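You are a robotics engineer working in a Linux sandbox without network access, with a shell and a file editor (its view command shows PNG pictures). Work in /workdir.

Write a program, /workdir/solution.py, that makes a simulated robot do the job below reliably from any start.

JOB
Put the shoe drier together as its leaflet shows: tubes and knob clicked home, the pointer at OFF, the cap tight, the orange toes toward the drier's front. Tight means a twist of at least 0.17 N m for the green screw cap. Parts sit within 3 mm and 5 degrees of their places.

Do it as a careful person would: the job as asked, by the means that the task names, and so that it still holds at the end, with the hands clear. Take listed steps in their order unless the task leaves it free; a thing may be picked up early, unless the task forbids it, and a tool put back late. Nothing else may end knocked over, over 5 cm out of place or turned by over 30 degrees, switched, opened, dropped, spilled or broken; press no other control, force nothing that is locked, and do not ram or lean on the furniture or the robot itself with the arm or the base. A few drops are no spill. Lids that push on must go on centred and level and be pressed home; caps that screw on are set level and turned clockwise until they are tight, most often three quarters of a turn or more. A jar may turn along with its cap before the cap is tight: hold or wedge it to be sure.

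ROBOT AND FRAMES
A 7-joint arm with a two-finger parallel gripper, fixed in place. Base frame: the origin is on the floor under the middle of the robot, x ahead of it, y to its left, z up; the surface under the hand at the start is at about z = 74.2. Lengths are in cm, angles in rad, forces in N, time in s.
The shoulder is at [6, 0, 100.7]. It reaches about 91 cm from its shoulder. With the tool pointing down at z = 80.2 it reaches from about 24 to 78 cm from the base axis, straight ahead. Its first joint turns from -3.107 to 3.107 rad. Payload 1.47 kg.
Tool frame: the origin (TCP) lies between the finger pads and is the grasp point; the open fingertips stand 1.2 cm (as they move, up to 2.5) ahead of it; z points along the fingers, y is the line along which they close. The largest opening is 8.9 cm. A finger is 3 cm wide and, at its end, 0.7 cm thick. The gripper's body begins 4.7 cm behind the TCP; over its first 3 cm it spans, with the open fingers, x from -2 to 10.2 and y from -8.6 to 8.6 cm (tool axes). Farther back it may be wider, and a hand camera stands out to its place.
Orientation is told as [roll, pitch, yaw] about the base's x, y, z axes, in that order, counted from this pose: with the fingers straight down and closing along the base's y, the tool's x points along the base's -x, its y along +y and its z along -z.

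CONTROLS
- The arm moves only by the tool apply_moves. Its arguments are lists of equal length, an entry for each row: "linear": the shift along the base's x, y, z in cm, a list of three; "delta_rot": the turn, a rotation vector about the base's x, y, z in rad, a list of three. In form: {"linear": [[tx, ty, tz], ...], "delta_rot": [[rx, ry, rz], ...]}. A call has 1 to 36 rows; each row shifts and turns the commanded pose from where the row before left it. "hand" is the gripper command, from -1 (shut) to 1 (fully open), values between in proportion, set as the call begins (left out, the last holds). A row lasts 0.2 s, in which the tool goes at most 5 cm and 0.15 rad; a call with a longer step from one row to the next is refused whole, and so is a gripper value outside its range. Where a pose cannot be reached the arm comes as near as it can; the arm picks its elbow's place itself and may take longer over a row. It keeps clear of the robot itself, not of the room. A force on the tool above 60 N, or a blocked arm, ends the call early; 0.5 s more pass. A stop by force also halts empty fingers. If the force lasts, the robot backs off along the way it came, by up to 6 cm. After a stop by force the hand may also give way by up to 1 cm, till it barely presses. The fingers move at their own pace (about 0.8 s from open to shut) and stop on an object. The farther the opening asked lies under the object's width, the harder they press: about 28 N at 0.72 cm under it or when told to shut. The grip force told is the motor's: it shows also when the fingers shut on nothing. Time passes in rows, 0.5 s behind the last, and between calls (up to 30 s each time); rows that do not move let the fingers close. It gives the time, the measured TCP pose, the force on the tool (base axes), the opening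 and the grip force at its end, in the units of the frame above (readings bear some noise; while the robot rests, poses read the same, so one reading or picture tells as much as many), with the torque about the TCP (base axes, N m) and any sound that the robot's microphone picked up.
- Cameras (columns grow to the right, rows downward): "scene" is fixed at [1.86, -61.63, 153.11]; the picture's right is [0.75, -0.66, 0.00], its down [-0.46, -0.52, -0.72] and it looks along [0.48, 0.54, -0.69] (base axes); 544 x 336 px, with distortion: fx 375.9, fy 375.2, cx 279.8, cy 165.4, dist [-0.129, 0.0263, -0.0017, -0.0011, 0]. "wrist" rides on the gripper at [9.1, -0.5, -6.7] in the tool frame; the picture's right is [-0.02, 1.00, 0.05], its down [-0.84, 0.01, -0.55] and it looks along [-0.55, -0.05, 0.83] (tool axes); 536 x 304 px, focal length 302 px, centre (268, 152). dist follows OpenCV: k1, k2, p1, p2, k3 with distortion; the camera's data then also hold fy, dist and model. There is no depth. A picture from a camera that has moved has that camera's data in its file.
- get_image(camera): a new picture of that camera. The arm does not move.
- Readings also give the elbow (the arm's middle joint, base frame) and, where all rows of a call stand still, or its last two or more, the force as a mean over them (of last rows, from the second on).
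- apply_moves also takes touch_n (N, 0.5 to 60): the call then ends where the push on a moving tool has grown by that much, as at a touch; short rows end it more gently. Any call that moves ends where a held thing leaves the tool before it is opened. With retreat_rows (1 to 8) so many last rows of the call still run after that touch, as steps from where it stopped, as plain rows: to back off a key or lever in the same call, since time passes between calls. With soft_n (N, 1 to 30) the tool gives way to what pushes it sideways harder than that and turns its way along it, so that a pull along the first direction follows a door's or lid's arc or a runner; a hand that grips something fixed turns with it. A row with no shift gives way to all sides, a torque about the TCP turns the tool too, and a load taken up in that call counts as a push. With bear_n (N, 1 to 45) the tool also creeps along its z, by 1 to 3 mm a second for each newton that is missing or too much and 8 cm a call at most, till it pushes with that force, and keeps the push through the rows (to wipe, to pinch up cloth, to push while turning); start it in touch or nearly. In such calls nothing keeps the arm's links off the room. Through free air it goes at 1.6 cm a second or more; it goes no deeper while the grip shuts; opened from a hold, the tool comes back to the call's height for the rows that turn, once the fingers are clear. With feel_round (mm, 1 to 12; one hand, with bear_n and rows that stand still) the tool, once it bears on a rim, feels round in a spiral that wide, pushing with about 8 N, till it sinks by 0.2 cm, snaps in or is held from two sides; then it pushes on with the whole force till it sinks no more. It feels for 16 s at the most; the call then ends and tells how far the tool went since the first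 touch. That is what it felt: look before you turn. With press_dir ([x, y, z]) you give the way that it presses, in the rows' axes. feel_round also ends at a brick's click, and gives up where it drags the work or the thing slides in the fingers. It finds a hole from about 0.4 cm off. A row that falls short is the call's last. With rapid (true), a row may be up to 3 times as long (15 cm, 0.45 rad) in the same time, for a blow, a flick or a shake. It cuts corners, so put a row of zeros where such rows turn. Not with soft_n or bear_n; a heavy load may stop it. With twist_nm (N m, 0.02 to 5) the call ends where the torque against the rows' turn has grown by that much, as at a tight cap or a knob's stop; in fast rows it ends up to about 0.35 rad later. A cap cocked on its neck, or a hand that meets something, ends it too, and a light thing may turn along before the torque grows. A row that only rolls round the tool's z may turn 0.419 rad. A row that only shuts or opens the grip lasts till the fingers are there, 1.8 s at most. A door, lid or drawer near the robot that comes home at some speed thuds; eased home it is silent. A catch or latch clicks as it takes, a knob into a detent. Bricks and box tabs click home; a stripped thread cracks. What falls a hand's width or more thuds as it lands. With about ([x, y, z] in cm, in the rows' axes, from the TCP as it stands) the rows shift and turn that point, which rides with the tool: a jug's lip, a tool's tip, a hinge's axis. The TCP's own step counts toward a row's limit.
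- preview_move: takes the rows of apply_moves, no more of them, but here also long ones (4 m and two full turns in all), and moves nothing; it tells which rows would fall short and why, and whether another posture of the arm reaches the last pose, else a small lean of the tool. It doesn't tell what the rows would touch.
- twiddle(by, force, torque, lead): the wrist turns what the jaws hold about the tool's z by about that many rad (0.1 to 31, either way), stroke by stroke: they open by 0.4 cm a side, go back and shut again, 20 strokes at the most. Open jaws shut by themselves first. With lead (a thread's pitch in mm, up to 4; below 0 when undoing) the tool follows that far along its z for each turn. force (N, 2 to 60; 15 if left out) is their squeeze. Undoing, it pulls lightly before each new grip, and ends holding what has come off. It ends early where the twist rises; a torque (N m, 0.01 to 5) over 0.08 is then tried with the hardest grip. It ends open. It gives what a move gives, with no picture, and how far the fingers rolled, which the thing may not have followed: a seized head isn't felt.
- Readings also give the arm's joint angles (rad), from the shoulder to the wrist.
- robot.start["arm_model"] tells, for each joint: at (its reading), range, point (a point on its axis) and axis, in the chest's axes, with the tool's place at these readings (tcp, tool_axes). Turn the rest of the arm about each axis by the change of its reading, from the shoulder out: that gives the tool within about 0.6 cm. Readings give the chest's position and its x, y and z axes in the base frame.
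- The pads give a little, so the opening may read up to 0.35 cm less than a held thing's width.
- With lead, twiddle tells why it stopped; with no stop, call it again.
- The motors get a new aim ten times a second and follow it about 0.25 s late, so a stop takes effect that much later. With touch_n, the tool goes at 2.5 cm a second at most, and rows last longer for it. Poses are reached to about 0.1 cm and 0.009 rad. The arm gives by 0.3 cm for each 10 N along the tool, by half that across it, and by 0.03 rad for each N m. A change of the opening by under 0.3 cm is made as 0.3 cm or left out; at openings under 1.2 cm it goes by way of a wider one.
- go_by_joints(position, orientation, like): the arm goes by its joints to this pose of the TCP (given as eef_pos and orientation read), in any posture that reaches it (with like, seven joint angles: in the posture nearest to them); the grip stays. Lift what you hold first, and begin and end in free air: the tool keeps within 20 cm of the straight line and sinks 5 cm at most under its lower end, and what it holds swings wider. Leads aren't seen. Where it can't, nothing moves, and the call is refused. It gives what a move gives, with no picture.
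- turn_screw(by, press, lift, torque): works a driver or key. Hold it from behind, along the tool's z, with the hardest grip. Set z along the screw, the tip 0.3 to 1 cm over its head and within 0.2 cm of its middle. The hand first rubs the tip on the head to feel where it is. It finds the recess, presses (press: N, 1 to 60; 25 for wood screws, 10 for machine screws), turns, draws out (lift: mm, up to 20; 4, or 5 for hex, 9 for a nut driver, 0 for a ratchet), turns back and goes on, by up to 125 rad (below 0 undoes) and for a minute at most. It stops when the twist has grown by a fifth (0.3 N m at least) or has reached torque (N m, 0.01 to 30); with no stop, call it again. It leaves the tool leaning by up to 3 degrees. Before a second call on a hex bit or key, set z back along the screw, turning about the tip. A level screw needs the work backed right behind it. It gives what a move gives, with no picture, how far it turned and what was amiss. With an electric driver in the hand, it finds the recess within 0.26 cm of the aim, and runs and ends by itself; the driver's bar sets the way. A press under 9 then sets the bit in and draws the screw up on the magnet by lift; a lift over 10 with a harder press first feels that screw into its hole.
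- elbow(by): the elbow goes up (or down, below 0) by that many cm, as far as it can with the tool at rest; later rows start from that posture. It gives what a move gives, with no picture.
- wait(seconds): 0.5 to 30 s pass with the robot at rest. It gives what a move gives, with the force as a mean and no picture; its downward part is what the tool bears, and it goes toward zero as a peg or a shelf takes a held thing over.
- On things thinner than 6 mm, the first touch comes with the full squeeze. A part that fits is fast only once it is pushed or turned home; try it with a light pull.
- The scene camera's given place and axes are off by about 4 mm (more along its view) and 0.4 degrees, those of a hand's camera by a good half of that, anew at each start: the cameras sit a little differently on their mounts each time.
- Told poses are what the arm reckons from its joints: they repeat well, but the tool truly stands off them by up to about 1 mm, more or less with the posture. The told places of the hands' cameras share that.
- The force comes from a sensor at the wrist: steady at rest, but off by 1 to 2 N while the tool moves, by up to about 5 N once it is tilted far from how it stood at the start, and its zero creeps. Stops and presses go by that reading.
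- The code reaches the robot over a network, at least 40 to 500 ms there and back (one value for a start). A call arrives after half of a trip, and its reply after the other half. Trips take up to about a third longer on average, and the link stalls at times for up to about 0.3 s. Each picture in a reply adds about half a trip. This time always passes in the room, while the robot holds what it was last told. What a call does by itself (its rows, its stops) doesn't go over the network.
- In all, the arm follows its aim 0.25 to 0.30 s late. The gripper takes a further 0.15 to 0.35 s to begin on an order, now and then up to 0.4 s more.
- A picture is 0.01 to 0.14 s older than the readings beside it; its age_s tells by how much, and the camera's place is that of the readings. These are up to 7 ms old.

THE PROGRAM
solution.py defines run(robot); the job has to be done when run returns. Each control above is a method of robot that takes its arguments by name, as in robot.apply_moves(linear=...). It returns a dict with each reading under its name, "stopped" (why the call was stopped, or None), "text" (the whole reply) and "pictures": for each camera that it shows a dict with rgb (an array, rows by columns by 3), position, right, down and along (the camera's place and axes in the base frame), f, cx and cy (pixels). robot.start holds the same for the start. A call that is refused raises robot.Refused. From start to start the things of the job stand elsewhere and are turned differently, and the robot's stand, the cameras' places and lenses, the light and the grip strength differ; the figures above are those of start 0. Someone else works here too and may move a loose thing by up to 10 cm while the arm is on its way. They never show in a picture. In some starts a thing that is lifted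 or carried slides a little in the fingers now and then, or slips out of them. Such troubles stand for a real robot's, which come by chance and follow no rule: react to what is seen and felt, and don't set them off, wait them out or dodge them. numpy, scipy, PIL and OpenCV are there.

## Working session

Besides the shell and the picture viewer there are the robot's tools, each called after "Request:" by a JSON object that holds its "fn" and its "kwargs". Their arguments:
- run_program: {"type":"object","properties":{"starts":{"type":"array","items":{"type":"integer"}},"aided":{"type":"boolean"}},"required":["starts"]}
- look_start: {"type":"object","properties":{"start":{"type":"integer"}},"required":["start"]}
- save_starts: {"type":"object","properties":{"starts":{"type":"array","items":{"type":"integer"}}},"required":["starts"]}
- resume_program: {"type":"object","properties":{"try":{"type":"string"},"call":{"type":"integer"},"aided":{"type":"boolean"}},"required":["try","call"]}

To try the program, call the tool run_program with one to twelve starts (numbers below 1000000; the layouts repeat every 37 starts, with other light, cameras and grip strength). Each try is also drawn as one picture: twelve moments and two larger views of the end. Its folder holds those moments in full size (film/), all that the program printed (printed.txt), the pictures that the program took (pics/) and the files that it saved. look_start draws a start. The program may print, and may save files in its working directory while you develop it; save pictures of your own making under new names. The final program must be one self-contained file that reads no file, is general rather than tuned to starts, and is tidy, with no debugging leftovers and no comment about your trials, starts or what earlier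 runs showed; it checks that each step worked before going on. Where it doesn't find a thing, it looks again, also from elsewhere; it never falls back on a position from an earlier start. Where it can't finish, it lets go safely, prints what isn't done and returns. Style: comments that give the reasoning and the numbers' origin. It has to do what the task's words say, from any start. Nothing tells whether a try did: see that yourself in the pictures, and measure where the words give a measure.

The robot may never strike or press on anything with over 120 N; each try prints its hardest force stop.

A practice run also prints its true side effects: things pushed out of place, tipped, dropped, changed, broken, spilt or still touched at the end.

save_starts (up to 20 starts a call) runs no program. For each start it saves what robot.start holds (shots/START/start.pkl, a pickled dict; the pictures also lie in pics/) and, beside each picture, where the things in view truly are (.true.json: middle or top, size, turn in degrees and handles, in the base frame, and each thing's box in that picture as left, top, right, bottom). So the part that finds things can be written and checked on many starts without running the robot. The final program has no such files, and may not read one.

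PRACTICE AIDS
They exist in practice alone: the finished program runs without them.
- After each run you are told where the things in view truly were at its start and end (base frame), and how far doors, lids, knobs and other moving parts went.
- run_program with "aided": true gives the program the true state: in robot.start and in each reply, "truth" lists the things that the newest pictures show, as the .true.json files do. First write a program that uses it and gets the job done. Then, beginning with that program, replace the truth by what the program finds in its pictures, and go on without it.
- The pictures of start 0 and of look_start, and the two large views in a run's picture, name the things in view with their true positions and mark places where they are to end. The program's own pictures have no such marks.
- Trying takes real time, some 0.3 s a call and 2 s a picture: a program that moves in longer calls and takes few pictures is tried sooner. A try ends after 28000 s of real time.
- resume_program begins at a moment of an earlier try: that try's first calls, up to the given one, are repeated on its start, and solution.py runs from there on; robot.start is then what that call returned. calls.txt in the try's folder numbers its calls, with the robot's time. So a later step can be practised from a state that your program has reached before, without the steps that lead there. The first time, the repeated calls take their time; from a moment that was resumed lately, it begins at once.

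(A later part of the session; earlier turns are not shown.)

```bash
cd /workdir; ls runs/045_start202; cat runs/045_start202/printed.txt | head -20; sed -n 420,900p solution.py
```

```text
calls.txt
film
film.png
pics
printed.txt
solution.py
knob: the part slipped out of the fingers
knob: it is no longer where it was seen
The shoe drier is put together.


# Palm, gripper housing with its plug, wrist, the hand camera's front and back, and the camera's rod (tool frame).
BODY_BOXES = np.array([[(-2.1, -5.0, -7.7), (2.1, 5.0, -4.7)], [(-4.0, -6.5, -15.0), (4.0, 6.5, -7.7)],
                       [(-6.0, -2.0, -15.0), (-4.0, 2.0, -10.0)], [(-5.0, -5.0, -29.0), (5.0, 5.0, -15.0)],
                       [(7.5, -2.0, -7.7), (10.3, 2.0, -5.6)], [(7.5, -2.0, -10.0), (12.0, 2.0, -7.7)],
                       [(4.0, -1.0, -15.0), (9.0, 1.0, -9.0)]])


CORNER_PICKS = np.array(list(itertools.product((0, 1), repeat=3)))


def box_corners(boxes):
    return boxes[:, CORNER_PICKS, np.arange(3)].reshape(-1, 3)


def lowest(tool, *openings):
    """The height of the hand's lowest point, less a margin that is small for the fingers."""
    fingers = np.concatenate([finger_boxes(opening) for opening in openings])
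    return min(tool(box_corners(fingers))[:, 2].min() - 0.12, tool(box_corners(BODY_BOXES))[:, 2].min() - 0.4)


def segment_distance(points, a, b):
    part = np.clip((points - a) @ (b - a) / ((b - a) @ (b - a)), 0, 1)
    return norm(points - a - part[:, None] * (b - a))


def box_distance(points, boxes):
    """Distance from each point to the nearest box, negative inside."""
    beyond = np.abs(points[:, None] - boxes.mean(1)) - (boxes[:, 1] - boxes[:, 0]) / 2
    return (norm(np.maximum(beyond, 0)) + np.minimum(beyond.max(2), 0)).min(1)


def tool_pose(reading):
    return Pose(Rotation.from_euler("xyz", reading["orientation"]).as_matrix() @ TOOL_DOWN, reading["eef_pos"])


# ---------------------------------------------------------------------------------------------
# Pictures, and fitting known shapes to their edges
# ---------------------------------------------------------------------------------------------

class Lens:
    """What is learnt about a camera at this start: the error of its told place, and its colour cast."""

    def __init__(self):
        self.error = np.zeros(6)  # shift and turn, in the camera's own axes
        self.gain = np.ones(3, np.float32)


def sample(image, pixels, mode=cv2.INTER_LINEAR):
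    """The image's values at a two-dimensional array of pixel positions."""
    return cv2.remap(image, pixels.astype(np.float32), None, mode)


def ramp(x, zero, one):
    return np.clip((x - zero) / (one - zero), 0, 1)


def disc(cells):
    return cv2.getStructuringElement(cv2.MORPH_ELLIPSE, (2 * round(cells) + 1,) * 2)


def colour_maps(rgb):
    """How much (0 to 1) each pixel of a white-balanced picture looks like each material.

    The logarithms of red / green and blue / green hardly change with shade or exposure. Typical values:
    blue (-0.65, 0.5), green (-0.7, -0.4), orange (0.6, -0.7), cedar and cardboard (0.2, -0.25),
    the mat (-0.22, -0.1), dark plastic (-0.03, 0.07).
    """
    soft = cv2.GaussianBlur(rgb, (0, 0), 0.7) + 8  # the offset calms the grain in black areas
    red, blue = np.log(soft[..., 0] / soft[..., 1]), np.log(soft[..., 2] / soft[..., 1])
    light = soft.mean(2) / soft.mean()
    warm, green = 0.6 * red - 0.8 * blue, -0.85 * red - 0.52 * blue
    grey = ramp(np.hypot(red + 0.02, blue - 0.07), 0.3, 0.2) * ramp(warm, 0.12, 0.04) * ramp(green, 0.15, 0.08)
    glare = ramp(soft.max(2), 175, 240)  # near white, the camera washes colours out
    faded, paled = 1 - 0.75 * glare, 1 - 0.5 * glare
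    sheen = 0.6 * ramp(blue, 0.03, 0.08)  # a lit face of dark plastic keeps its bluish tint, which white things lack
    dark = np.maximum(grey * ramp(light - sheen, 1.15, 0.8), ramp(light, 0.3, 0.2))
    # Blur tints a dark thing's border with the colour of bright ground. Its true edge is halfway up in brightness.
    low, high = cv2.erode(light, disc(3)), cv2.dilate(light, disc(3))
    dark_side = ramp((light - low) / (high - low + 1e-3), 0.65, 0.4) * ramp(high / low, 1.2, 1.5)
    border = cv2.dilate(dark, disc(3)) * dark_side
    return {
        "blue": (ramp((0.6 * blue - 0.8 * red) / faded, 0.28, 0.48) * ramp(blue / faded, 0.1, 0.2)
                 * ramp(red / faded, -0.1, -0.2)),
        "green": ramp(green / paled, 0.36, 0.52) * ramp(blue / paled, -0.1, -0.2) * ramp(red / paled, -0.15, -0.3),
        "orange": ramp(warm / faded, 0.38, 0.58) * ramp(red / faded, 0.18, 0.3) * ramp(blue / faded, -0.2, -0.3),
        "wood": (ramp(warm, 0.06, 0.16) * ramp(warm, 0.8, 0.6) * ramp(red, 0.0, 0.08) * ramp(blue, 0.0, -0.06)
                 * ramp(blue + 1.3 * red, -0.38, -0.25)),
        "dark": np.maximum(dark, border),
        "grey": np.max([grey, dark, border], axis=0),
        "mat": ramp(green, 0.06, 0.12) * ramp(green, 0.55, 0.45) * ramp(blue, 0.16, 0.08) * ramp(red, 0.0, -0.06),
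        "pale": ramp(np.hypot(red, blue), 0.25, 0.18) * ramp(light, 0.45, 0.6),
    }


def camera_pose(picture):
    return Pose(np.array([picture["right"], picture["down"], picture["along"]]).T, picture["position"])


class View:
    """One picture, with the tool's pose and opening if it is the hand camera's."""

    def __init__(self, picture, lens, tool=None, opening=None):
        self.raw, self.lens, self.tool = picture["rgb"], lens, tool
        self.rgb = self.raw.astype(np.float32)
        self.grey = self.rgb.mean(2)
        self.faintest = 2 + 2.5 * np.median(norm(np.diff(self.rgb, axis=1)))  # a weaker edge may be mere grain
        self.told, self.f = camera_pose(picture), picture["f"]
        self.centre = np.array([picture["cx"], picture["cy"]]) - 0.5  # pixel centres are whole numbers
        self.distortion = picture.get("dist")
        self.colours = {}
        self.correct()
        self.clear = np.zeros(self.grey.shape, np.uint8)  # 1 where neither border nor finger is in the way
        self.clear[3:-3, 3:-3] = 1
        if tool is not None:
            for box in finger_boxes(opening)[[0, 1, 2, 4, 5, 6]]:
                corners = box_corners(box[None] + [[-0.15], [0.15]])
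                cv2.fillConvexPoly(self.clear, cv2.convexHull(self.project(tool(corners)).astype(np.int32)), 0)

    def correct(self):
        """Takes over what is now known about the lens."""
        self.camera = self.told @ Pose(rot(self.lens.error[3:]), self.lens.error[:3])
        self.colours = {}

    def project(self, points):
        local = self.camera.local(points)
        flat = local[..., :2] / np.maximum(local[..., 2:], 0.5)
        if self.distortion is not None:
            r2 = np.minimum((flat ** 2).sum(-1, keepdims=True), 1.5)
            flat = flat * (1 + self.distortion[0] * r2 + self.distortion[1] * r2 ** 2)
        return flat * self.f + self.centre

    def project_edges(self, pose, points, directions):
        """Pixels of edge points, and the unit normals that point out of the outline."""
        at = self.project(pose(points))
        tangent = unit(self.project(pose(points + 0.01 * directions)) - at)
        return at, np.c_[-tangent[:, 1], tangent[:, 0]]

    def on_level(self, pixels, z):
        """Where the pixels' rays meet the height z."""
        rays = np.c_[(pixels - self.centre) / self.f, np.ones(len(pixels))] @ self.camera.R.T
        return self.camera.t + rays * ((z - self.camera.t[2]) / np.minimum(rays[:, 2], -1e-3))[:, None]

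    def shows(self, pixels, mask=None):
        mask = self.clear if mask is None else mask
        column = np.clip(np.round(pixels[..., 0]), 0, mask.shape[1] - 1).astype(int)
        row = np.clip(np.round(pixels[..., 1]), 0, mask.shape[0] - 1).astype(int)
        return mask[row, column] > 0

    def without(self, solids):
        """The clear pixels that none of these (solid, pose) covers or borders on."""
        covered = np.zeros_like(self.clear)
        for solid, pose in solids:
            if self.camera.local(pose(solid.middle))[2] > 1:
                solid.paint(covered, self.project(pose(solid.vertices)))
        return self.clear & (1 - cv2.dilate(covered, np.ones((7, 7), np.uint8)))

    def colour(self, name):
        if not self.colours:
            self.colours = {name: image.astype(np.float32)
                            for name, image in colour_maps(self.rgb * self.lens.gain).items()}
        return self.colours[name]


def find_edges(image, at, normals, reach, sign, least):
    """Searches along each normal for a step of at least `least` per pixel. `sign` tells whether a
    one-channel image rises or falls there. Gives the offsets (sub-pixel) and where one was found."""
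    steps = np.arange(-reach - 1, reach + 1.01, 0.25)
    profile = sample(image, at[:, None] + steps[:, None] * normals[:, None], cv2.INTER_CUBIC)
    slope = profile[:, 4:] - profile[:, :-4]
    slope = norm(slope) if slope.ndim == 3 else slope * np.reshape(sign, (-1, 1))
    before, here, after, steps = slope[:, :-2], slope[:, 1:-1], slope[:, 2:], steps[3:-3]
    peak = (here >= before) & (here > after) & (here > least)
    best = np.arange(len(at)), np.argmax(peak * np.sqrt(np.abs(here)) * np.exp(-0.5 * (steps / reach) ** 2), 1)
    bend = np.minimum(before[best] - 2 * here[best] + after[best], -1e-6)
    return steps[best[1]] + 0.125 * np.clip((before[best] - after[best]) / bend, -1, 1), peak[best]


# One view's evidence: points of the model (its own frame), the pixels at which their edges were
# found, the edges' normals, and how many points were looked for.
Matches = namedtuple("Matches", "view points pixels normals sought")
Fit = namedtuple("Fit", "pose growth support count")
EDGE_NOISE = 1.0  # px; more than one edge point's own noise, since neighbours err together
POSTURE_NOISE = np.array([0.03] * 3 + [0.0007] * 3)  # how the told pose's error differs between views


def match_edges(view, pose, points, directions, mask, image, reach, sign, least):
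    at, normals = view.project_edges(pose, points, directions)
    seen = view.shows(at, mask)
    if not seen.any():
        return None
    points, at, normals = points[seen], at[seen], normals[seen]
    offset, found = find_edges(image, at, normals, reach, sign[seen] if np.ndim(sign) else sign, least)
    return Matches(view, points[found], (at + offset[:, None] * normals)[found], normals[found], len(at))


def fit_pose(start, views, match, reaches, freedom, frame=None, calibrate=False):
    """Moves a model until its edges lie on the pictures' edges (robust Gauss-Newton).

    match(view, pose, growth, reach) gives a view's Matches. `freedom` holds the expected errors of
    `start`: three shifts and three turns in the axes of `frame` (level, at the model's origin, if left
    out). With `calibrate`, the model's size and the error of the camera's mount are fitted as well.
    """
    frame = frame or Pose(np.eye(3), start.t)
    lens = views[0].lens
    size = 13 if calibrate else 6
    prior = np.diag(1 / np.maximum(np.r_[freedom, 0.1, [0.2] * 3, [0.004] * 3][:size], 1e-5) ** 2)
    wobble = np.diag(1 / (POSTURE_NOISE * (1 if len(views) > 1 else 1e-3)) ** 2)
    x = np.r_[np.zeros(7), lens.error]

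    def placed():
        return start.turned(frame.R @ x[3:6], frame.t).shifted(frame.R @ x[:3])

    for reach in reaches:
        grown = 1 + x[6]
        evidence = [m for m in (match(view, placed(), grown, reach) for view in views) if m]
        for _ in range(3):
            pose, hessian, gradient, close = placed(), prior.copy(), prior @ x[:size], 0
            for view, points, pixels, normals, _ in evidence:
                world = pose(points * (1 + x[6]) / grown)
                local = view.camera.local(world)
                miss = ((view.project(world) - pixels) * normals).sum(1)
                # How the miss changes as the point moves, in the camera's axes and in the room's.
                pull = view.f / local[:, 2:] * np.c_[normals, -(normals * local[:, :2]).sum(1) / local[:, 2]]
                push = pull @ view.camera.R.T
                by_camera = -np.c_[pull, np.cross(local, pull)]
                by_model = np.c_[push @ frame.R, np.cross(world - frame(x[:3]), push) @ frame.R,
                                 (push * (world - pose.t)).sum(1), by_camera][:, :size]
                weight = 1 / (1 + (miss / (0.3 * reach)) ** 2)[:, None] / EDGE_NOISE ** 2
                # Each view's own small pose error is solved for and taken out (Schur complement).
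                mixed = by_model.T @ (weight * by_camera)
                relief = mixed @ np.linalg.inv(by_camera.T @ (weight * by_camera) + wobble)
                hessian += by_model.T @ (weight * by_model) - relief @ mixed.T
                gradient += (weight * by_model).T @ miss - relief @ ((weight * by_camera).T @ miss)
                close += (np.abs(miss) < 1.2).sum()
            x[:size] -= np.linalg.solve(hessian, gradient)
            if calibrate:
                lens.error = x[7:].copy()
                for view in views:
                    view.correct()
    sought = sum(m.sought for m in evidence)
    return Fit(placed(), 1 + x[6], close / max(sought, 1), close)


class Grid:
    """A level raster over part of the room; rows run along y, columns along x."""

    def __init__(self, low, high, cell):
        self.low, self.cell = np.asarray(low, float)[:2], cell
        self.x, self.y = np.meshgrid(np.arange(low[0], high[0], cell), np.arange(low[1], high[1], cell))

    def pixels(self, view, z):
        return view.project(np.dstack([self.x, self.y, np.full_like(self.x, z)]))

    def value(self, image, points):
        column, row = np.round((points[..., :2] - self.low) / self.cell).astype(int).T
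        return image[np.clip(row, 0, image.shape[0] - 1), np.clip(column, 0, image.shape[1] - 1)]

    def point(self, row, column, z):
        return np.r_[self.low + self.cell * np.array([column, row]), z]


def spot_base(view, grid, z, scales, yaws):
    """Best match (score, pose, scale) of the base's top, white with dark holes, in one view."""
    pixels = grid.pixels(view, z)
    whiteness = cv2.GaussianBlur(view.rgb.min(2), (0, 0), 0.8)
    plan = np.where(view.shows(pixels), sample(whiteness, pixels), whiteness.mean()).astype(np.float32)
    # A faint pattern keeps the normalised match from blowing up where the picture is blank.
    plan += 12 * (np.indices(plan.shape).sum(0) % 2).astype(np.float32)
    half = int(16.5 / grid.cell)
    best = (-1.0, None, None)
    for scale, yaw in itertools.product(scales, yaws):
        def patch(*outlines):
            image = np.zeros((2 * half + 1,) * 2, np.float32)
            for outline in outlines:
                corners = outline * scale @ rot_z(yaw)[:2, :2].T / grid.cell + half
                cv2.fillConvexPoly(image, np.round(corners * 16).astype(np.int32), 1, cv2.LINE_8, 4)
            return image

        def mean(weights, image=plan):
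            return cv2.filter2D(image, -1, weights / weights.sum(), borderType=cv2.BORDER_REPLICATE)

        holes = [patch(rounded_rectangle(1.3, 0.9, 0.3) + c) for c in FRONT_SOCKETS + BACK_SOCKETS]
        marks = patch(*[rounded_rectangle(2.2, 1.8, 0.3) + c for c in FRONT_SOCKETS + BACK_SOCKETS],
                      rounded_rectangle(1.1, 2.8, 0.1) + SLOT, rounded_rectangle(2.4, 2.4, 2.4) + NECK,
                      rounded_rectangle(1.8, 1.8, 1.8) + SHAFT)
        face = patch(rounded_rectangle(11.2, 6.2, 1.5)) * (1 - marks)
        around = patch(rounded_rectangle(13.6, 8.6, 3)) - patch(rounded_rectangle(12.4, 7.4, 2))
        white = mean(face)
        uneven = np.sqrt(np.maximum(mean(face, plan ** 2) - white ** 2, 0))
        score = (white - 0.65 * mean(sum(holes)) - 0.35 * mean(around) - uneven) / (white + 20)
        row, column = np.unravel_index(score.argmax(), score.shape)
        if score[row, column] > best[0]:
            best = (score[row, column], Pose(rot_z(yaw), grid.point(row, column, z)), scale)
    return best


def part_matcher(kind, covers=(), count=120):
    """Matches a part's silhouette: by its colour from afar, then by any sharp edge."""
    masks = {}

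    def match(view, pose, _, reach):
        if view not in masks:
            distance = norm(pose(kind.middle) - view.camera.t)
            masks[view] = view.without([(solid, at) for solid, at in covers
                                        if norm(at(solid.middle) - view.camera.t) < distance])
        points, directions = kind.outline(view, pose, count)
        if reach > 2:
            return match_edges(view, pose, points, directions, masks[view], view.colour(kind.colour), reach, -1, 0.1)
        return match_edges(view, pose, points, directions, masks[view], view.rgb, reach, 1, view.faintest)

    return match


def base_matcher(scale, fitted=(), covers=()):
    """Matches the rims on the base's top, its outline and the `fitted` (kind, pose in the base's frame),
    leaving out what `covers` (solid, pose) hide."""
    body, known = Solid(BASE_SECTIONS, scale, 6), {}

    def match(view, pose, growth, reach):
        if view not in known:
            placed = [(kind, pose @ at) for kind, at in fitted]
            known[view] = (view.without([*covers, *placed]),
                           [part_matcher(part[0], [*covers, *(other for other in placed if other is not part)], 50)
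                            for part in placed])
        mask, matchers = known[view]
        points, directions, signs = BASE_RIMS
        border, along = body.outline(view, pose, 200)
        found = [match_edges(view, pose, points * scale * growth, directions, mask, view.grey, reach, signs, 5),
                 match_edges(view, pose, border * growth, along, mask, view.rgb, reach, 1, view.faintest)]
        for (_, at), matcher in zip(fitted, matchers):
            matches = matcher(view, pose @ at, 1, reach)
            found.append(matches and matches._replace(points=at(matches.points)))
        if not any(found):
            return None
        _, points, pixels, normals, sought = zip(*filter(None, found))
        return Matches(view, np.concatenate(points), np.concatenate(pixels), np.concatenate(normals), sum(sought))

    return match


# ---------------------------------------------------------------------------------------------
# Finding the parts, and what else stands on the table
# ---------------------------------------------------------------------------------------------

Sighting = namedtuple("Sighting", "score kind pose")
CONFIRMED = 0.6  # share of a large model's edges that show; mostly 0.9 at the right pose, and 0.3 elsewhere
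FREE = (1, 1, 0.5, 0.15, 0.15, 0.3)  # the freedom of a fit that may also lift and tilt a part
TALLEST = 30.0   # cm; the leaflet stands 27 high and a detergent bottle 28


def balance(views, base, scale):
    """Takes the blank strip along the middle of the base's top as white."""
    strip = base(scale * np.array([(x, y, 0) for x in range(-10, 11) for y in (0.3, 1.2)]))
    whites = [np.median(sample(view.rgb, view.project(strip)[None])[0], axis=0)
              for view in views if view.shows(view.project(strip)).mean() > 0.8]
    views[0].lens.gain = np.median([white.mean() / white for white in whites], axis=0).astype(np.float32)
    for view in views:
        view.correct()


def stencil(kind, pose, view):
    """The silhouette and a 4 px band round it, as two small masks, with the place of their corner."""
    pixels = view.project(pose(kind.vertices)).clip(-200, 800)
    corner = np.floor(pixels.min(0)) - 6
    inside = np.zeros((np.ptp(pixels, axis=0)[::-1] + 14).astype(int), np.uint8)
    kind.paint(inside, pixels - corner)
    band = cv2.dilate(inside, cv2.getStructuringElement(cv2.MORPH_ELLIPSE, (9, 9))) - inside
    return inside.astype(np.float32), band.astype(np.float32), corner


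def colour_match(kind, pose, views, shifts=np.zeros((1, 3))):
    """For each shift of the pose: how much more of the part's colour lies inside its silhouette than
    round it, as a mean over the views."""
    total, weight = np.zeros(len(shifts)), np.full(len(shifts), 1e-6)
    middle = pose(kind.middle)
    for view in views:
        inside, band, corner = stencil(kind, pose, view)
        moves = view.project(middle + shifts) - view.project(middle)
        low = np.floor(moves.min(0))
        size = (inside.shape[::-1] + moves.max(0) - low + 2).astype(int)
        crop = np.c_[np.eye(2), -(corner + low)]
        clear = cv2.warpAffine(view.clear, crop, tuple(size)).astype(np.float32)
        colour = cv2.warpAffine(view.colour(kind.colour), crop, tuple(size)) * clear
        (filled, seen), (spilt, seen_round) = (
            [sample(cv2.matchTemplate(image, mask / mask.sum(), cv2.TM_CCORR), (moves - low)[None])[0]
             for image in (colour, clear)] for mask in (inside, band))
        total += seen ** 2 * (filled / np.maximum(seen, 0.05) - spilt / np.maximum(seen_round, 0.05))
        weight += seen ** 2
    return total / np.maximum(weight, 0.6 * min(2, len(views)))


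def best_views(views, point, most=5):
    """The views that show a point and its surroundings, the most direct ones first."""
    around = point + 1.5 * np.array([(1, 0, 0), (-1, 0, 0), (0, 1, 0), (0, -1, 0), (0, 0, 1)])
    showing = [view for view in views if view.shows(view.project(around)).sum() >= 4]
    return sorted(showing, key=lambda view: norm(view.camera.local(point)[:2] * [1, 1.5]))[:most]


def settle(kind, pose, views, freedom, covers=(), reaches=(6, 4, 3, 2, 1.5)):
    """Fits a part to the views; the score (0 to 1) counts its colour and its edges alike."""
    frame = Pose(np.eye(3), pose(kind.middle))
    fit = fit_pose(pose, views, part_matcher(kind, covers), reaches, freedom, frame)
    return Sighting((colour_match(kind, fit.pose, views)[0] + fit.support) / 2, kind, fit.pose)


def colour_plan(views, colour, grid, z):
    """The mean of a colour over the views, at the height z, and the number of views that show each cell."""
    total, count = np.zeros(grid.x.shape, np.float32), np.zeros(grid.x.shape, np.float32)
    for view in views:
        pixels = grid.pixels(view, z)
        seen = view.shows(pixels)
        total += seen * sample(view.colour(colour), pixels)
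        count += seen
    return total / np.maximum(count, min(2, len(views))), count


def colour_spots(views, colour, grid, levels):
    """Places where the views agree on a part-sized patch of a colour, the clearest first."""
    spots = []
    for z in levels:
        plan = colour_plan(views, colour, grid, z)[0] ** 2
        patch = cv2.GaussianBlur(plan, (0, 0), 0.7 / grid.cell) - cv2.GaussianBlur(plan, (0, 0), 2.5 / grid.cell)
        peaks = (patch == ndimage.maximum_filter(patch, int(4 / grid.cell))) & (patch > 0.1)
        spots += [(patch[row, column], grid.point(row, column, z)) for row, column in np.argwhere(peaks)]
    chosen = []
    for _, spot in sorted(spots, key=lambda s: -s[0]):
        if all(norm((spot - other)[:2]) > 2 for other in chosen):
            chosen.append(spot)
    return chosen


def examine(kind, spot, views, floor, state, covers):
    """The best Sighting of a part in this state, on this floor near a spot."""
    views = best_views(views, spot)
    if len(views) < 2:  # a single view cannot tell a part from its picture on the leaflet
        return Sighting(0.0, kind, None)
    spread = 2.0 if state == UPRIGHT else max(2.0, 0.4 * kind.height)
    steps = np.linspace(-spread, spread, 2 * int(spread / 0.3) + 1)
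    shifts = np.array(list(itertools.product(steps, steps, [0])))
    guesses = []
    for attitude in kind.attitudes(state):
        on_end = abs(attitude.R[2, 2]) > 0.99
        turn = 1 if on_end and kind.round else 180 if on_end and kind.two_way else 360
        tries = []
        for yaw in np.radians(np.arange(0, turn, 20 if on_end else 10)):
            pose = Pose(rot_z(yaw), np.r_[spot[:2], floor]) @ attitude
            scores = colour_match(kind, pose, views, shifts)
            tries.append((scores.max(), pose.shifted(shifts[scores.argmax()])))
        tries.sort(key=lambda t: -t[0])
        # The best yaw, and the best one well apart from it: the ends of a part are easily confused.
        guesses += tries[:1] + [t for t in tries if norm(rot_vector(t[1].R @ tries[0][1].R.T)) > 1][:1]
    best = max(score for score, _ in guesses)
    # A lying part is either flat on its floor, or has one end up on something.
    freedoms = {UPRIGHT: [(1, 1, 0.05, 0, 0, 0.3)], LYING: [(1, 1, 0, 0, 0, 0.3), FREE], PROPPED: [FREE]}[state]
    found = [Sighting(0.0, kind, None)]
    for (score, guess), freedom in itertools.product(guesses, freedoms):
        if score > max(0.25, best - 0.12):
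            score, _, pose = settle(kind, guess, views, freedom, covers)
            # A freer search always scores a little higher.
            found.append(Sighting(score - 0.02 * (state + (freedom is FREE)), kind, pose))
    return max(found, key=lambda s: s.score)


def pointer_turn(knob, pose, views):
    """By how much the knob is turned from this pose, going by the white line on its top; None if none shows."""
    views = [view for view in views if view.shows(view.project(pose(knob.rings[-1] * [0.7, 0.7, 1]))).mean() > 0.6]
    if not views:
        return None
    across, along = knob.sections[-1, 1] * np.array(np.meshgrid(np.linspace(-0.3, 0.3, 31), np.linspace(0.3, 0.85, 14)))
    strip = np.dstack([across, along, np.full_like(across, knob.height)])

    def ridge(turn):
        """How much lighter than its sides a radial strip is. Logarithms make it the same in shade and in light."""
        points = pose(strip @ rot_z(turn).T)
        light = np.mean([np.log(sample(view.grey, view.project(points)) + 8) for view in views], axis=0)
        return light - np.maximum(light[:, :1], light[:, -1:])

    turn = max(np.radians(range(-180, 180, 4)), key=lambda t: np.median(ridge(t)[:, 12:19].mean(1)))
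    light = ridge(turn)
```

View /workdir/runs/045_start202/film.png

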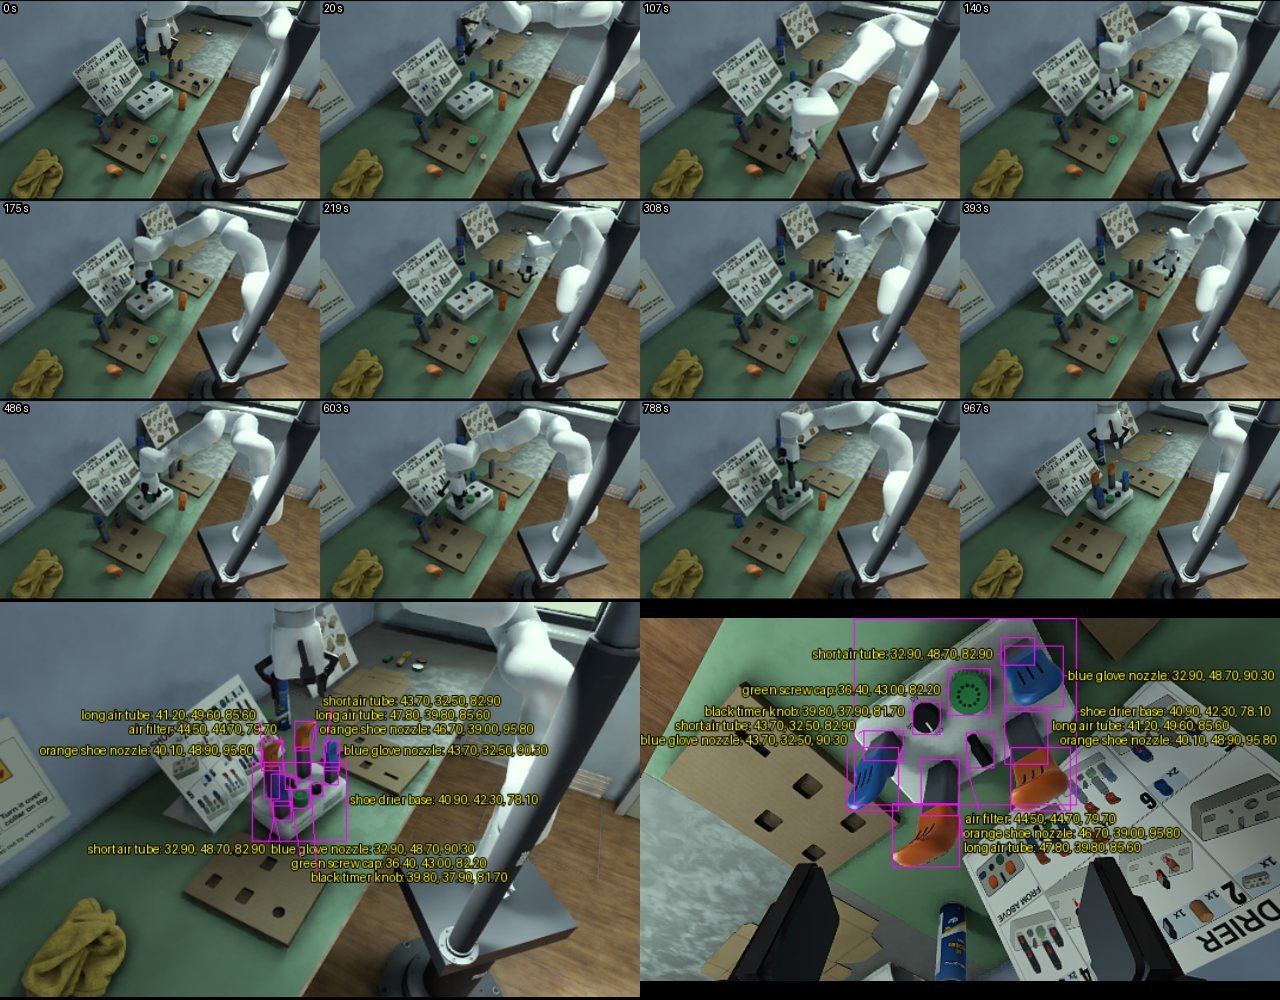

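```bash
cd /workdir && sed -n 900,1370p solution.py
```

```text
    light = ridge(turn)
    peaks = light.max(1)
    if np.median(peaks) < 0.25:
        return None
    rows = peaks > 0.5 * np.median(peaks)
    weights = ramp(light[rows] / peaks[rows, None], 0.4, 0.8)
    # The line's own direction does not depend on where exactly the knob's middle is taken to be.
    return turn - math.atan(theilslopes(weights @ across[0] / weights.sum(1), along[rows, 0])[0])


def with_pointer(kind, pose, views):
    """The pose, turned so that a knob's pointer lies where it is seen."""
    turn = pointer_turn(kind, pose, views) if kind.name == "knob" else None
    return Pose(pose.R @ rot_z(turn or 0.0), pose.t)


def looks_like_top(kind, pose, views):
    """Above 0 if this end looks like the knob's or cap's top, below 0 if not, and 0 if no view faces it."""
    top = pose(kind.height * UP)
    views = [v for v in best_views(views, top) if unit(v.camera.t - top) @ pose.R[:, 2] > 0.3]
    if not views:
        return 0.0
    if kind.name == "knob":
        return -1.0 if pointer_turn(kind, pose, views) is None else 1.0
    # The cap's top is as light as its rim, to within 15 %; its hollow is darker by half or more.
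    angles = np.radians(np.arange(0, 360, 10))
    circle = kind.sections[0, 1] * np.c_[np.cos(angles), np.sin(angles)] @ pose.R[:, :2].T
    rings = top + np.array([0.25, 0.7, 0.88])[:, None, None] * circle
    lights = [sample(view.grey, view.project(rings)) + 1 for view in views]
    return 0.22 - np.median([np.abs(light[:2] / np.median(light[2]) - 1).mean() for light in lights])


def right_way_round(kind, pose, views):
    """A round part's outline is the same from both ends, so its top is told by its marks."""
    if kind.round:
        ends = [pose, pose.turned(math.pi * pose.R[:, 0], pose(kind.height / 2 * UP))]
        pose = max(ends, key=lambda end: end.tilt < 2.5 if kind.name == "cedar" else looks_like_top(kind, end, views))
    return with_pointer(kind, pose, views)


def find_inserts(views, grid, z, base, scale):
    """The cells that lie on the packing inserts.

    They are looked for as gaps of their size in the mat. Their colour alone would not do: where daylight falls
    on cardboard in a lamplit room, it looks grey.
    """
    mat, wood, pale = (colour_plan(views, colour, grid, z)[0] for colour in ("mat", "wood", "pale"))
    places, cells = np.dstack([grid.x, grid.y]), np.dstack(np.meshgrid(*[np.arange(-22, 22.1, grid.cell)] * 2))

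    def beyond(points, yaw, half=INSERT_HALF):
        return (np.abs(points @ rot_z(yaw)[:2, :2]) - scale * np.array(half)).max(-1)

    plan = np.maximum(wood, 0.7 * pale) * (1 - mat) - mat
    plan[beyond(places - base.t[:2], base.yaw, BASE_HALF) < 0.5] = -1
    yaws, scores = np.radians(range(0, 180, 2)), []
    for yaw in yaws:
        inside, around = beyond(cells, yaw) < 0, np.abs(beyond(cells, yaw) - 0.75) <= 0.75
        scores.append(cv2.filter2D(plan, -1, inside / inside.sum() - around / around.sum()))
    score, best = np.max(scores, axis=0), np.argmax(scores, axis=0)
    sheets = np.zeros(plan.shape, np.uint8)
    # A plain sheet with mat on all sides would score 2, and a grey one in the mat's corner 0.8. The kit has two.
    peaks = np.argwhere((score == ndimage.maximum_filter(score, int(40 / grid.cell))) & (score > 0.6))
    for row, column in sorted(peaks, key=lambda peak: -score[tuple(peak)])[:2]:
        sheets |= beyond(places - grid.point(row, column, z)[:2], yaws[best[row, column]]) < 0.25
    return sheets


def find_leaflet(views, grid, table):
    """The leaflet's pose, or None. Its foot is first looked for as a pale notch of its width in the mat."""
    plan = colour_plan(views, "pale", grid, table)[0] - colour_plan(views, "mat", grid, table)[0]
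    cells = np.dstack(np.meshgrid(*[np.arange(-28, 28.1, grid.cell)] * 2))
    guesses = []
    for yaw in np.radians(range(-180, 1, 3)):  # it faces the robot
        across, behind = (cells @ rot_z(yaw)[:2, :2]).transpose(2, 0, 1)
        beyond = np.maximum(np.abs(across) - LEAFLET.sections[0, 1], -behind)
        inside, around = (behind < 8) & (beyond < 0), (behind < 8) & (beyond >= 0) & (beyond < 3)
        score = cv2.filter2D(plan, -1, inside / inside.sum() - around / around.sum())
        for row, column in np.argwhere((score == ndimage.maximum_filter(score, 21)) & (score > 0.6)):
            guesses.append((score[row, column], Pose(rot_z(yaw), grid.point(row, column, table))))
    tried = []
    for _, guess in sorted(guesses, key=lambda g: -g[0]):
        if len(tried) < 8 and all(norm(guess.t - other.t) > 4 for other in tried):
            tried.append(guess)
            fit = fit_pose(guess, views, part_matcher(LEAFLET), (14, 10, 6, 4, 2, 1.5), (3, 3, 0, 0, 0, 0.05))
            if fit.support > CONFIRMED and fit.count > 100:
                return fit.pose
    return None


def strangeness(view):
    """For each pixel: -1 on wide blank ground, about 0 on what merely has the ground's colours, else +1."""
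    grey = cv2.GaussianBlur(view.grey, (0, 0), 1.2)
    blank = cv2.morphologyEx(grey, cv2.MORPH_GRADIENT, disc(2)) < 0.1 * grey + 3
    coloured, pale = np.maximum(view.colour("mat"), view.colour("wood")) > 0.5, view.colour("pale") > 0.5
    # The stone top is as pale as the leaflet, but its blank patches are wider than any on the leaflet.
    ground = (cv2.dilate(cv2.erode(np.uint8(blank & coloured), disc(8)), disc(11)) & coloured
              | cv2.dilate(cv2.erode(np.uint8(blank & pale), disc(24)), disc(30)) & pale)
    return np.select([ground > 0, coloured | pale & blank], [-1, -0.15], 1).astype(np.float32)


def skyline(views, grid, table, known):
    """For each cell, up to what height over the table something unknown may stand there.

    A view that sees the ground through a place votes for its being free, one that sees something
    strange votes against, and one that sees a known thing all but abstains. Things stand on the table,
    so the votes are added up from there, and the column ends where their sum is greatest.
    """
    mat = cv2.erode(np.uint8(colour_plan(views, "mat", grid, table)[0] > 0.6), disc(2))
    if mat.any():
        cv2.fillConvexPoly(mat, cv2.convexHull(cv2.findNonZero(mat)), 1)
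    # Between the robot and the mat's edge the views show only the floor and the robot's own stand.
    worktop = (mat > 0) | (np.hypot(grid.x - SHOULDER[0], grid.y) > 38)
    heights = np.arange(0, TALLEST, 2.0)
    votes, seen = (np.zeros((len(heights), *grid.x.shape), np.float32) for _ in range(2))
    for view in views:
        ground = view.on_level(np.argwhere(view.grey >= 0)[:, ::-1], table)
        telling = view.without(known) & grid.value(worktop, ground).reshape(view.grey.shape)
        vote = np.where(telling, strangeness(view), np.float32(-0.15)) * view.clear
        for level, height in enumerate(heights):
            pixels = grid.pixels(view, table + height)
            votes[level] += sample(vote, pixels)
            seen[level] += view.shows(pixels)
    total = ndimage.uniform_filter(votes + 0.02 * (seen == 0), (1, 3, 3)).cumsum(0)  # unseen counts as taken
    taken = (total.max(0) > 0.2) & worktop
    return ndimage.grey_opening(np.where(taken, heights[total.argmax(0)] + 1, 0), size=(3, 3))

# ---------------------------------------------------------------------------------------------
# Driving the arm
# ---------------------------------------------------------------------------------------------

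GIVE_ALONG, GIVE_ACROSS = 0.03, 0.015  # cm for each N on the tool
CREEP = 0.35  # pushing down on something firm, the arm bends the hand outward by this share of its aim's descent


def pushed(aim, depth):
    """The aim that bears down by so much more on something firm, without letting the hand creep."""
    return aim.shifted(-depth * (UP + CREEP * rot_z(azimuth(aim.t))[:, 0]))


class Arm:
    """The robot's controls in terms of poses. `aim` is the commanded pose, `tool` the measured one."""

    def __init__(self, robot):
        self.robot, self.lens, self.sounds, self.zero = robot, Lens(), [], np.zeros(4)
        self.take(robot.start)
        self.aim = self.tool
        picture = robot.get_image(camera="wrist")["pictures"]["wrist"]
        self.eye = View(picture, self.lens, self.tool, self.opening)  # kept for the camera's geometry
        self.mount = self.tool.inverse() @ self.eye.told

    def take(self, reading):
        self.tool, self.joints = tool_pose(reading), np.array(reading["joint angles"])
        self.opening, self.stopped = reading["gripper_width"], reading.get("stopped")
        self.load = np.r_[reading.get("mean force", reading["wrist_force"]), reading["torque"][2]]
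        for heard in re.findall(r"^heard: (.*)", reading.get("text", ""), re.MULTILINE):
            self.sounds += re.findall(r"\w+", heard)
        if not self.stopped and "out of reach" in reading.get("text", ""):
            self.stopped = "the arm does not reach that far"
        if self.stopped and "left the tool" in self.stopped:
            self.aim = self.tool
            raise Trouble("the part slipped out of the fingers")

    def tare(self):
        """The sensor's zero creeps, so it is taken anew whenever the hand rests in free air."""
        self.zero = self.load

    @property
    def force(self):
        return (self.load - self.zero)[:3]

    @property
    def twist(self):
        """The torque against a clockwise turn about the vertical."""
        return (self.load - self.zero)[3]

    def look(self):
        picture = self.robot.get_image(camera="wrist")["pictures"]["wrist"]
        self.tool = camera_pose(picture) @ self.mount.inverse()  # the arm may have settled since the last reading
        return View(picture, self.lens, self.tool, self.opening)

    def would_see(self, tool, point):
        pixel = self.eye.project(self.eye.tool(tool.local(point)))
        return (pixel > 25).all() and (pixel < np.array(self.eye.grey.shape[::-1]) - 25).all()

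    def move(self, goal, step=3.0, turn=0.14, pivot=None, still=0, **options):
        """Goes straight to the goal, turning about `pivot`. Gives the reason if it was stopped."""
        start = self.aim
        pivot = start.t if pivot is None else pivot
        rotation = rot_vector(goal.R @ start.R.T)
        shift = goal.t - start.turned(rotation, pivot).t
        count = math.ceil(max(1, norm(shift) / step, norm(rotation) / turn))
        poses = [start.turned(rotation * part, pivot).shifted(shift * part) for part in np.linspace(0, 1, count + 1)]
        rest = [[0.0, 0.0, 0.0]] * still
        for first in range(0, count, 36 - still):
            leg = poses[first:first + 37 - still]
            self.take(self.robot.apply_moves(linear=np.diff([pose.t for pose in leg], axis=0).tolist() + rest,
                                             delta_rot=[(rotation / count).tolist()] * (len(leg) - 1) + rest,
                                             **options))
            self.aim = leg[-1]
            if self.stopped:
                # After a touch the robot's aim stays on the line of the move; otherwise it is the measured pose.
                part = (self.tool.t - start.t) @ unit(shift) / max(norm(shift), 1e-9)
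                on_line = start.turned(rotation * part, pivot).shifted(shift * part)
                self.aim = on_line if "on the row's line" in self.stopped else self.tool
                break
        return self.stopped

    def glide(self, goal, **options):
        """A straight move that is to meet nothing."""
        if self.move(goal, **options):
            raise Trouble(self.stopped)

    def touch(self, goal, force, step):
        """Goes toward the goal until something pushes back with this force, and tells whether it did."""
        stopped = self.move(goal, step=step, touch_n=force)
        if stopped and "as was asked" not in stopped:
            raise Trouble(stopped)
        return bool(stopped)

    def trimmed(self, goal):
        """The aim that brings the measured pose to the goal, if the arm stays off its aim as it is now."""
        return goal @ self.tool.inverse() @ self.aim

    def lean(self, force, pliant=False):
        """One small step toward pushing down with this force, giving way to whatever pushes sideways.

        If `pliant`, it also gives way to a twist; otherwise the hand is taken to bear on something firm.
        """
        down = np.clip(GIVE_ALONG * (force - self.force[2]), -0.25, 0.25)
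        if pliant:
            aim = self.aim.turned(np.clip(0.08 * self.twist, -0.015, 0.015) * UP, self.aim.t).raised(-down)
        else:
            aim = pushed(self.aim, down)
        self.glide(aim.shifted(np.r_[0.8 * GIVE_ACROSS * self.force[:2], 0.0]), still=2)

    def swing(self, goal, joints, start=None):
        """Goes by the joints, which keeps the elbow high. A way that the robot refuses is gone in halves."""
        start = self.joints if start is None else start
        orientation = Rotation.from_matrix(goal.R @ TOOL_DOWN).as_euler("xyz")
        try:
            self.take(self.robot.go_by_joints(position=goal.t.tolist(), orientation=orientation.tolist(),
                                              like=joints.tolist()))
        except self.robot.Refused:
            if np.abs(joints - start).max() < 0.35:  # so short an arc is within 1 cm of its chord
                return self.glide(goal)
            halfway = (start + joints) / 2
            self.swing(forward(halfway)[0], halfway, start)
            return self.swing(goal, joints, halfway)
        self.aim = self.tool if self.stopped else goal
        if self.stopped:
            raise Trouble(self.stopped)

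    def open(self, width):
        self.move(self.aim, still=1, hand=float(np.clip(2 * width / FULL_OPENING - 1, -1, 1)))

    def shut(self):
        self.open(0.0)


# ---------------------------------------------------------------------------------------------
# What is known about the table, and moving about over it
# ---------------------------------------------------------------------------------------------

Part = namedtuple("Part", "kind pose")
FINE, COARSE = Grid((-30, -100), (105, 100), 0.5), Grid((-30, -100), (105, 100), 1.0)
SURE, LIKELY, POSSIBLE = 0.73, 0.62, 0.45  # scores: true parts reach 0.68 to 0.97, look-alikes seldom 0.6
ROOMY = 2.0                # cm; more clearance than this is not asked for
CLUTTER_BERTH = 1.5        # cm; the skyline can be this much too slim
LINK_RADIUS = 6.0


class Bench:
    """The base, the parts and the things in the way."""

    def __init__(self, base, scale):
        self.base, self.scale = base, scale
        self.table = base.t[2] - BASE_HEIGHT * scale
        self.insert_top = self.table + INSERT_TOP * scale
        self.body = Solid(BASE_SECTIONS, scale)
        self.kinds = {name: Kind(name, scale) for name in SECTIONS}
        # What shows of a part on an insert: knob and cap lie on its top, the others stand in pockets.
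        self.packed = {name: Kind(name, scale, 0 if name in ("knob", "cap") else INSERT_TOP - POCKET_FLOOR)
                       for name in SECTIONS}
        # What shows of a part that is sunk into the base.
        self.seated = {step.name: Kind(step.name, scale, step.mouth - step.stop if step.stop < 0 else 0)
                       for step in STEPS}
        self.loose = []      # Parts
        self.unsure = set()  # those that need a close look before they are taken
        self.mistaken = []   # what a close look showed not to be a part
        self.fitted = {}     # step: the height of its part, from the moment it is set in
        self.inserts = self.mat = np.zeros(FINE.x.shape, np.uint8)
        self.leaflet, self.clutter = None, np.zeros((0, 3))

    def seat(self, step, height):
        """The pose, in the base's frame, of the step's part with its foot at this height."""
        return Pose(np.eye(3), self.scale * np.r_[step.place, height])

    def fitted_part(self, step):
        return Part(self.kinds[step.name], self.base @ self.seat(step, self.fitted[step]))

    def parts(self, but=None):
        """All the parts but a loose one or a step's."""
        return ([part for part in self.loose if part is not but]
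                + [self.fitted_part(step) for step in self.fitted if step is not but])

    def floor(self, point):
        """The height of what lies under a point."""
        if (np.abs(self.base.local(point)[:2]) < np.array(BASE_HALF) * self.scale).all():
            return self.base.t[2]
        return self.insert_top if FINE.value(self.inserts, point) else self.table

    def floor_under(self, part):
        """The height of the table, insert or base that a part is on, going by its own height."""
        low = part.pose(part.kind.vertices)[:, 2].min()
        return self.table if low < self.table + 0.5 else self.insert_top if low < self.table + 4 else self.base.t[2]

    def fit_base(self, guess, views, covers=(), reaches=(6, 4, 2, 1.5)):
        """The Fit of the base with all that is on it. The cedar block is no help: the cap comes over it."""
        fitted = [(self.seated[step.name], self.seat(step, height)) for step, height in self.fitted.items()]
        hiding = [*self.loose, *covers, *((kind, guess @ at) for kind, at in fitted if kind.name == "cedar")]
        matcher = base_matcher(self.scale, [part for part in fitted if part[0].name != "cedar"], hiding)
        return fit_pose(guess, views, matcher, reaches, (0.5, 0.5, 0, 0, 0, 0.05))

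    def refit_base(self, views, covers=()):
        """Brings the base's pose up to date, and tells whether it was found near the old one."""
        for reaches in ((6, 4, 2, 1.5), (24, 16, 12, 8, 6, 4, 2, 1.5)):
            fit = self.fit_base(self.base, views, covers, reaches)
            moved = norm(fit.pose.t - self.base.t) > 0.3  # a move needs more proof than that it has stayed
            if fit.support > CONFIRMED + (0.08 if moved else -0.1) and fit.count > 50:
                self.base = fit.pose
                return True
        return False

    def refit_loose(self, part, view):
        """A loose part's pose from a close look, or None if it is no longer there."""
        kind, known = part
        upright = known.tilt < 0.3
        shown = Kind(kind.name, self.scale, max(0.0, self.floor_under(part) - known.t[2]) / self.scale * upright)
        freedom = (0.3, 0.3, 0, 0, 0, 0 if kind.round and upright else 0.05)
        score, _, pose = settle(shown, known, [view], freedom, self.parts(but=part), (8, 5, 3, 2, 1.5))
        return pose if score > 0.38 and norm(pose.t - known.t) < 0.7 else None  # a bare place scores 0.2 at most

    def sight(self, name, spot, views, states):
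        """The best Sighting of this kind of part near a spot, on any of the floors about it."""
        kind, found = self.kinds[name], []
        floors = {self.floor(spot + (x, y, 0)) for x, y in itertools.product((-3.5, 0, 3.5), repeat=2)}
        for floor, state in itertools.product(floors, states):
            covers = self.parts() + ([(self.body, self.base)] if floor < self.base.t[2] and state != PROPPED else [])
            shown = self.packed[name] if floor == self.insert_top and state == UPRIGHT else kind
            found.append(examine(shown, spot, views, floor, state, covers))
        score, _, pose = max(found, key=lambda s: s.score)
        if score <= 0 or self.occupied(kind, pose):
            return Sighting(0.0, kind, None)
        score -= 0.08 * sum(other.kind is kind and overlap(kind, pose, *other) for other in self.mistaken)
        return Sighting(score, kind, right_way_round(kind, pose, views))

    def occupied(self, kind, pose):
        """Whether the base or a known part is in this place already."""
        return any(overlap(kind, pose, *other) for other in [*self.parts(), (self.body, self.base)])

    def looks_seated(self, step, views):
        """Whether the views show the step's part where it is taken to be.

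        From above, an empty seat has much the same outline as its part, so a nozzle is told by its colour.
        """
        shown, pose = self.seated[step.name], self.fitted_part(step).pose
        views = best_views(views, pose(shown.middle)) or views
        if "nozzle" in step.name:
            return colour_match(shown, pose, views)[0] > 0.25  # 0.8 with it, half that in glare, and 0 without
        fit = fit_pose(pose, views, part_matcher(shown, self.parts(but=step)), (4, 2, 1.5), (0.05, 0.05, 0.2, 0, 0, 0))
        return fit.support > 0.5

    def spots(self, name, views, grid, heights):
        """The two dozen likeliest places for this kind of part. The leaflet is left out, as it pictures every part."""
        levels = self.table + self.scale * np.array(heights)
        cues = [(COLOUR[name], levels)]
        if name == "filter":  # in shade its white pleats take on the mat's colour, and only its black frame shows
            cues.append(("dark", levels))
        if COLOUR[name] == "dark":  # in strong light, dark plastic is light grey
            cues.append(("grey", levels))
        if "tube" in name:  # its mouth is black in any light
            cues.append(("dark", [self.table + self.kinds[name].height]))
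        ranks = itertools.zip_longest(*(colour_spots(views, colour, grid, at) for colour, at in cues))
        chosen = []
        for spot in (spot for rank in ranks for spot in rank if spot is not None):
            if (COLUMN_BERTH < radius(spot) < 93 and abs(azimuth(spot)) < 2.1  # the hand's reach
                    and not (self.leaflet and distance_to(spot, LEAFLET, self.leaflet) < -0.5)
                    and all(norm((spot - other)[:2]) > 1 for other in chosen)):
                chosen.append(spot)
        return chosen[:24]

    def search(self, name, count, views, upset, former, grid=FINE):
        """Adds up to `count` parts of a kind to the loose ones, and gives their scores.

        Fallen ones are allowed for if the kind is `upset`, or too few are plainly upright.
        The search begins at the `former` Parts, as they were last seen or put down.
        """
        found, best, last = [], [], [pose(kind.middle) for kind, pose in former if kind.name == name]
        for states in ([] if upset else [[UPRIGHT]]) + [[UPRIGHT, LYING], [PROPPED]]:
            for spot in last + self.spots(name, views, grid, [2.8, 5.6] if states == [UPRIGHT] else [1, 2.8, 5.6, 7.2]):
                if sum(s.score > SURE for s in best) == count and states != [UPRIGHT]:
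                    break
                places = [(self.body, self.base), *(s[1:] for s in best if s.score < SURE)]
                if PROPPED in states and all(distance_to(spot, *place) > 5 for place in places):
                    continue
                found, best = found + [self.sight(name, spot, views, states)], []
                for sighting in sorted(found, key=lambda s: -s.score):
                    if (sighting.score > POSSIBLE and len(best) < count
                            and not any(overlap(*sighting[1:], *other[1:]) for other in best)):
                        best.append(sighting)
        self.loose += [Part(kind, pose) for _, kind, pose in best]
        self.unsure |= {Part(kind, pose) for score, kind, pose in best if score < SURE or pose.tilt > 0.01}
        return [s.score for s in best]

    def find_parts(self, views, steps, upset):
        """Finds the parts for these steps, and tells whether all are likely to have been found."""
        self.inserts = find_inserts(views, FINE, self.insert_top, self.base, self.scale)
        self.leaflet = find_leaflet(views, COARSE, self.table)
        former, self.loose, names, scores = self.loose, [], [step.name for step in steps], []
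        # The tallest first: a piece of a large part can pass for a small one.
        for name in sorted(set(names), key=lambda name: -self.kinds[name].height):
            scores += self.search(name, names.count(name), views, name in upset, former)
        return sum(score > LIKELY for score in scores) == len(steps)

    def map_clutter(self, views):
        known = self.parts() + [(self.body, self.base)] + ([(LEAFLET, self.leaflet)] if self.leaflet else [])
        tops = skyline(views, COARSE, self.table, known)
        tops[np.hypot(COARSE.x - SHOULDER[0], COARSE.y) > 102] = 0  # beyond the hand's farthest corner
        for x, y, _ in (pose(kind.middle) for kind, pose in self.loose):
            tops[np.hypot(COARSE.x - x, COARSE.y - y) < 3] = 0  # where a part stands, nothing else does
        heights = np.arange(1, TALLEST, 2.0)
        solid = heights[:, None, None] <= tops
        shell = solid & ~ndimage.binary_erosion(solid, border_value=1) & (np.indices(solid.shape).sum(0) % 2 == 0)
        level, row, column = np.nonzero(shell)
        self.clutter = np.c_[COARSE.x[row, column], COARSE.y[row, column], self.table + heights[level]]
        self.mat = np.uint8(colour_plan(views, "mat", FINE, self.table)[0] > 0.5)

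    def obstacles(self, but=None):
        top = self.scale * np.array([(x, y, 0) for x in range(-11, 12) for y in range(-6, 7)])
        cells = self.inserts[::3, ::3] > 0
        inserts = np.c_[FINE.x[::3, ::3][cells], FINE.y[::3, ::3][cells], np.full(cells.sum(), self.insert_top)]
        known = [self.base(np.r_[top, self.body.skin[::2]]), inserts]
        known += [self.leaflet(LEAFLET.skin[::5] - (0, 0.5, 0))] if self.leaflet else []  # it tips easily
        known += [pose(kind.skin) for kind, pose in self.parts(but)]
        return Obstacles(np.concatenate(known), self.clutter, self.table)

    def free_spots(self, near, obstacles):
        """A few (cost, place) on the mat with room all round them, well within reach and away from its edges."""
        cells = cv2.erode(self.mat, disc(2.5 / FINE.cell))[::3, ::3] > 0
        spots = np.c_[FINE.x[::3, ::3][cells], FINE.y[::3, ::3][cells], np.full(cells.sum(), self.table)]
        room = cKDTree(obstacles.points[:, :2]).query(spots[:, :2])[0]
        sides = ConvexHull(spots[:, :2]).equations
        brink = np.maximum(0, 12 + (spots[:, :2] @ sides[:, :2].T + sides[:, 2]).max(1))
        costs = 0.5 * np.maximum(0, 9 - room) + 0.3 * stretch(spots) + 0.1 * brink + 0.02 * norm(spots - near)
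        chosen = []
        for i in np.argsort(costs):
            if len(chosen) < 6 and room[i] > 3.5 and all(norm(spots[i] - spot) > 7 for _, spot in chosen):
                chosen.append((costs[i], spots[i]))
        return chosen


def distance_to(point, solid, pose):
    return box_distance(pose.local([point]), solid.box)[0]


def overlap(kind, pose, other, other_pose):
    core = pose(kind.middle + 0.5 * (kind.skin - kind.middle))
    return (box_distance(other_pose.local(core), other.box) < 0).mean() > 0.15


class Obstacles:
```

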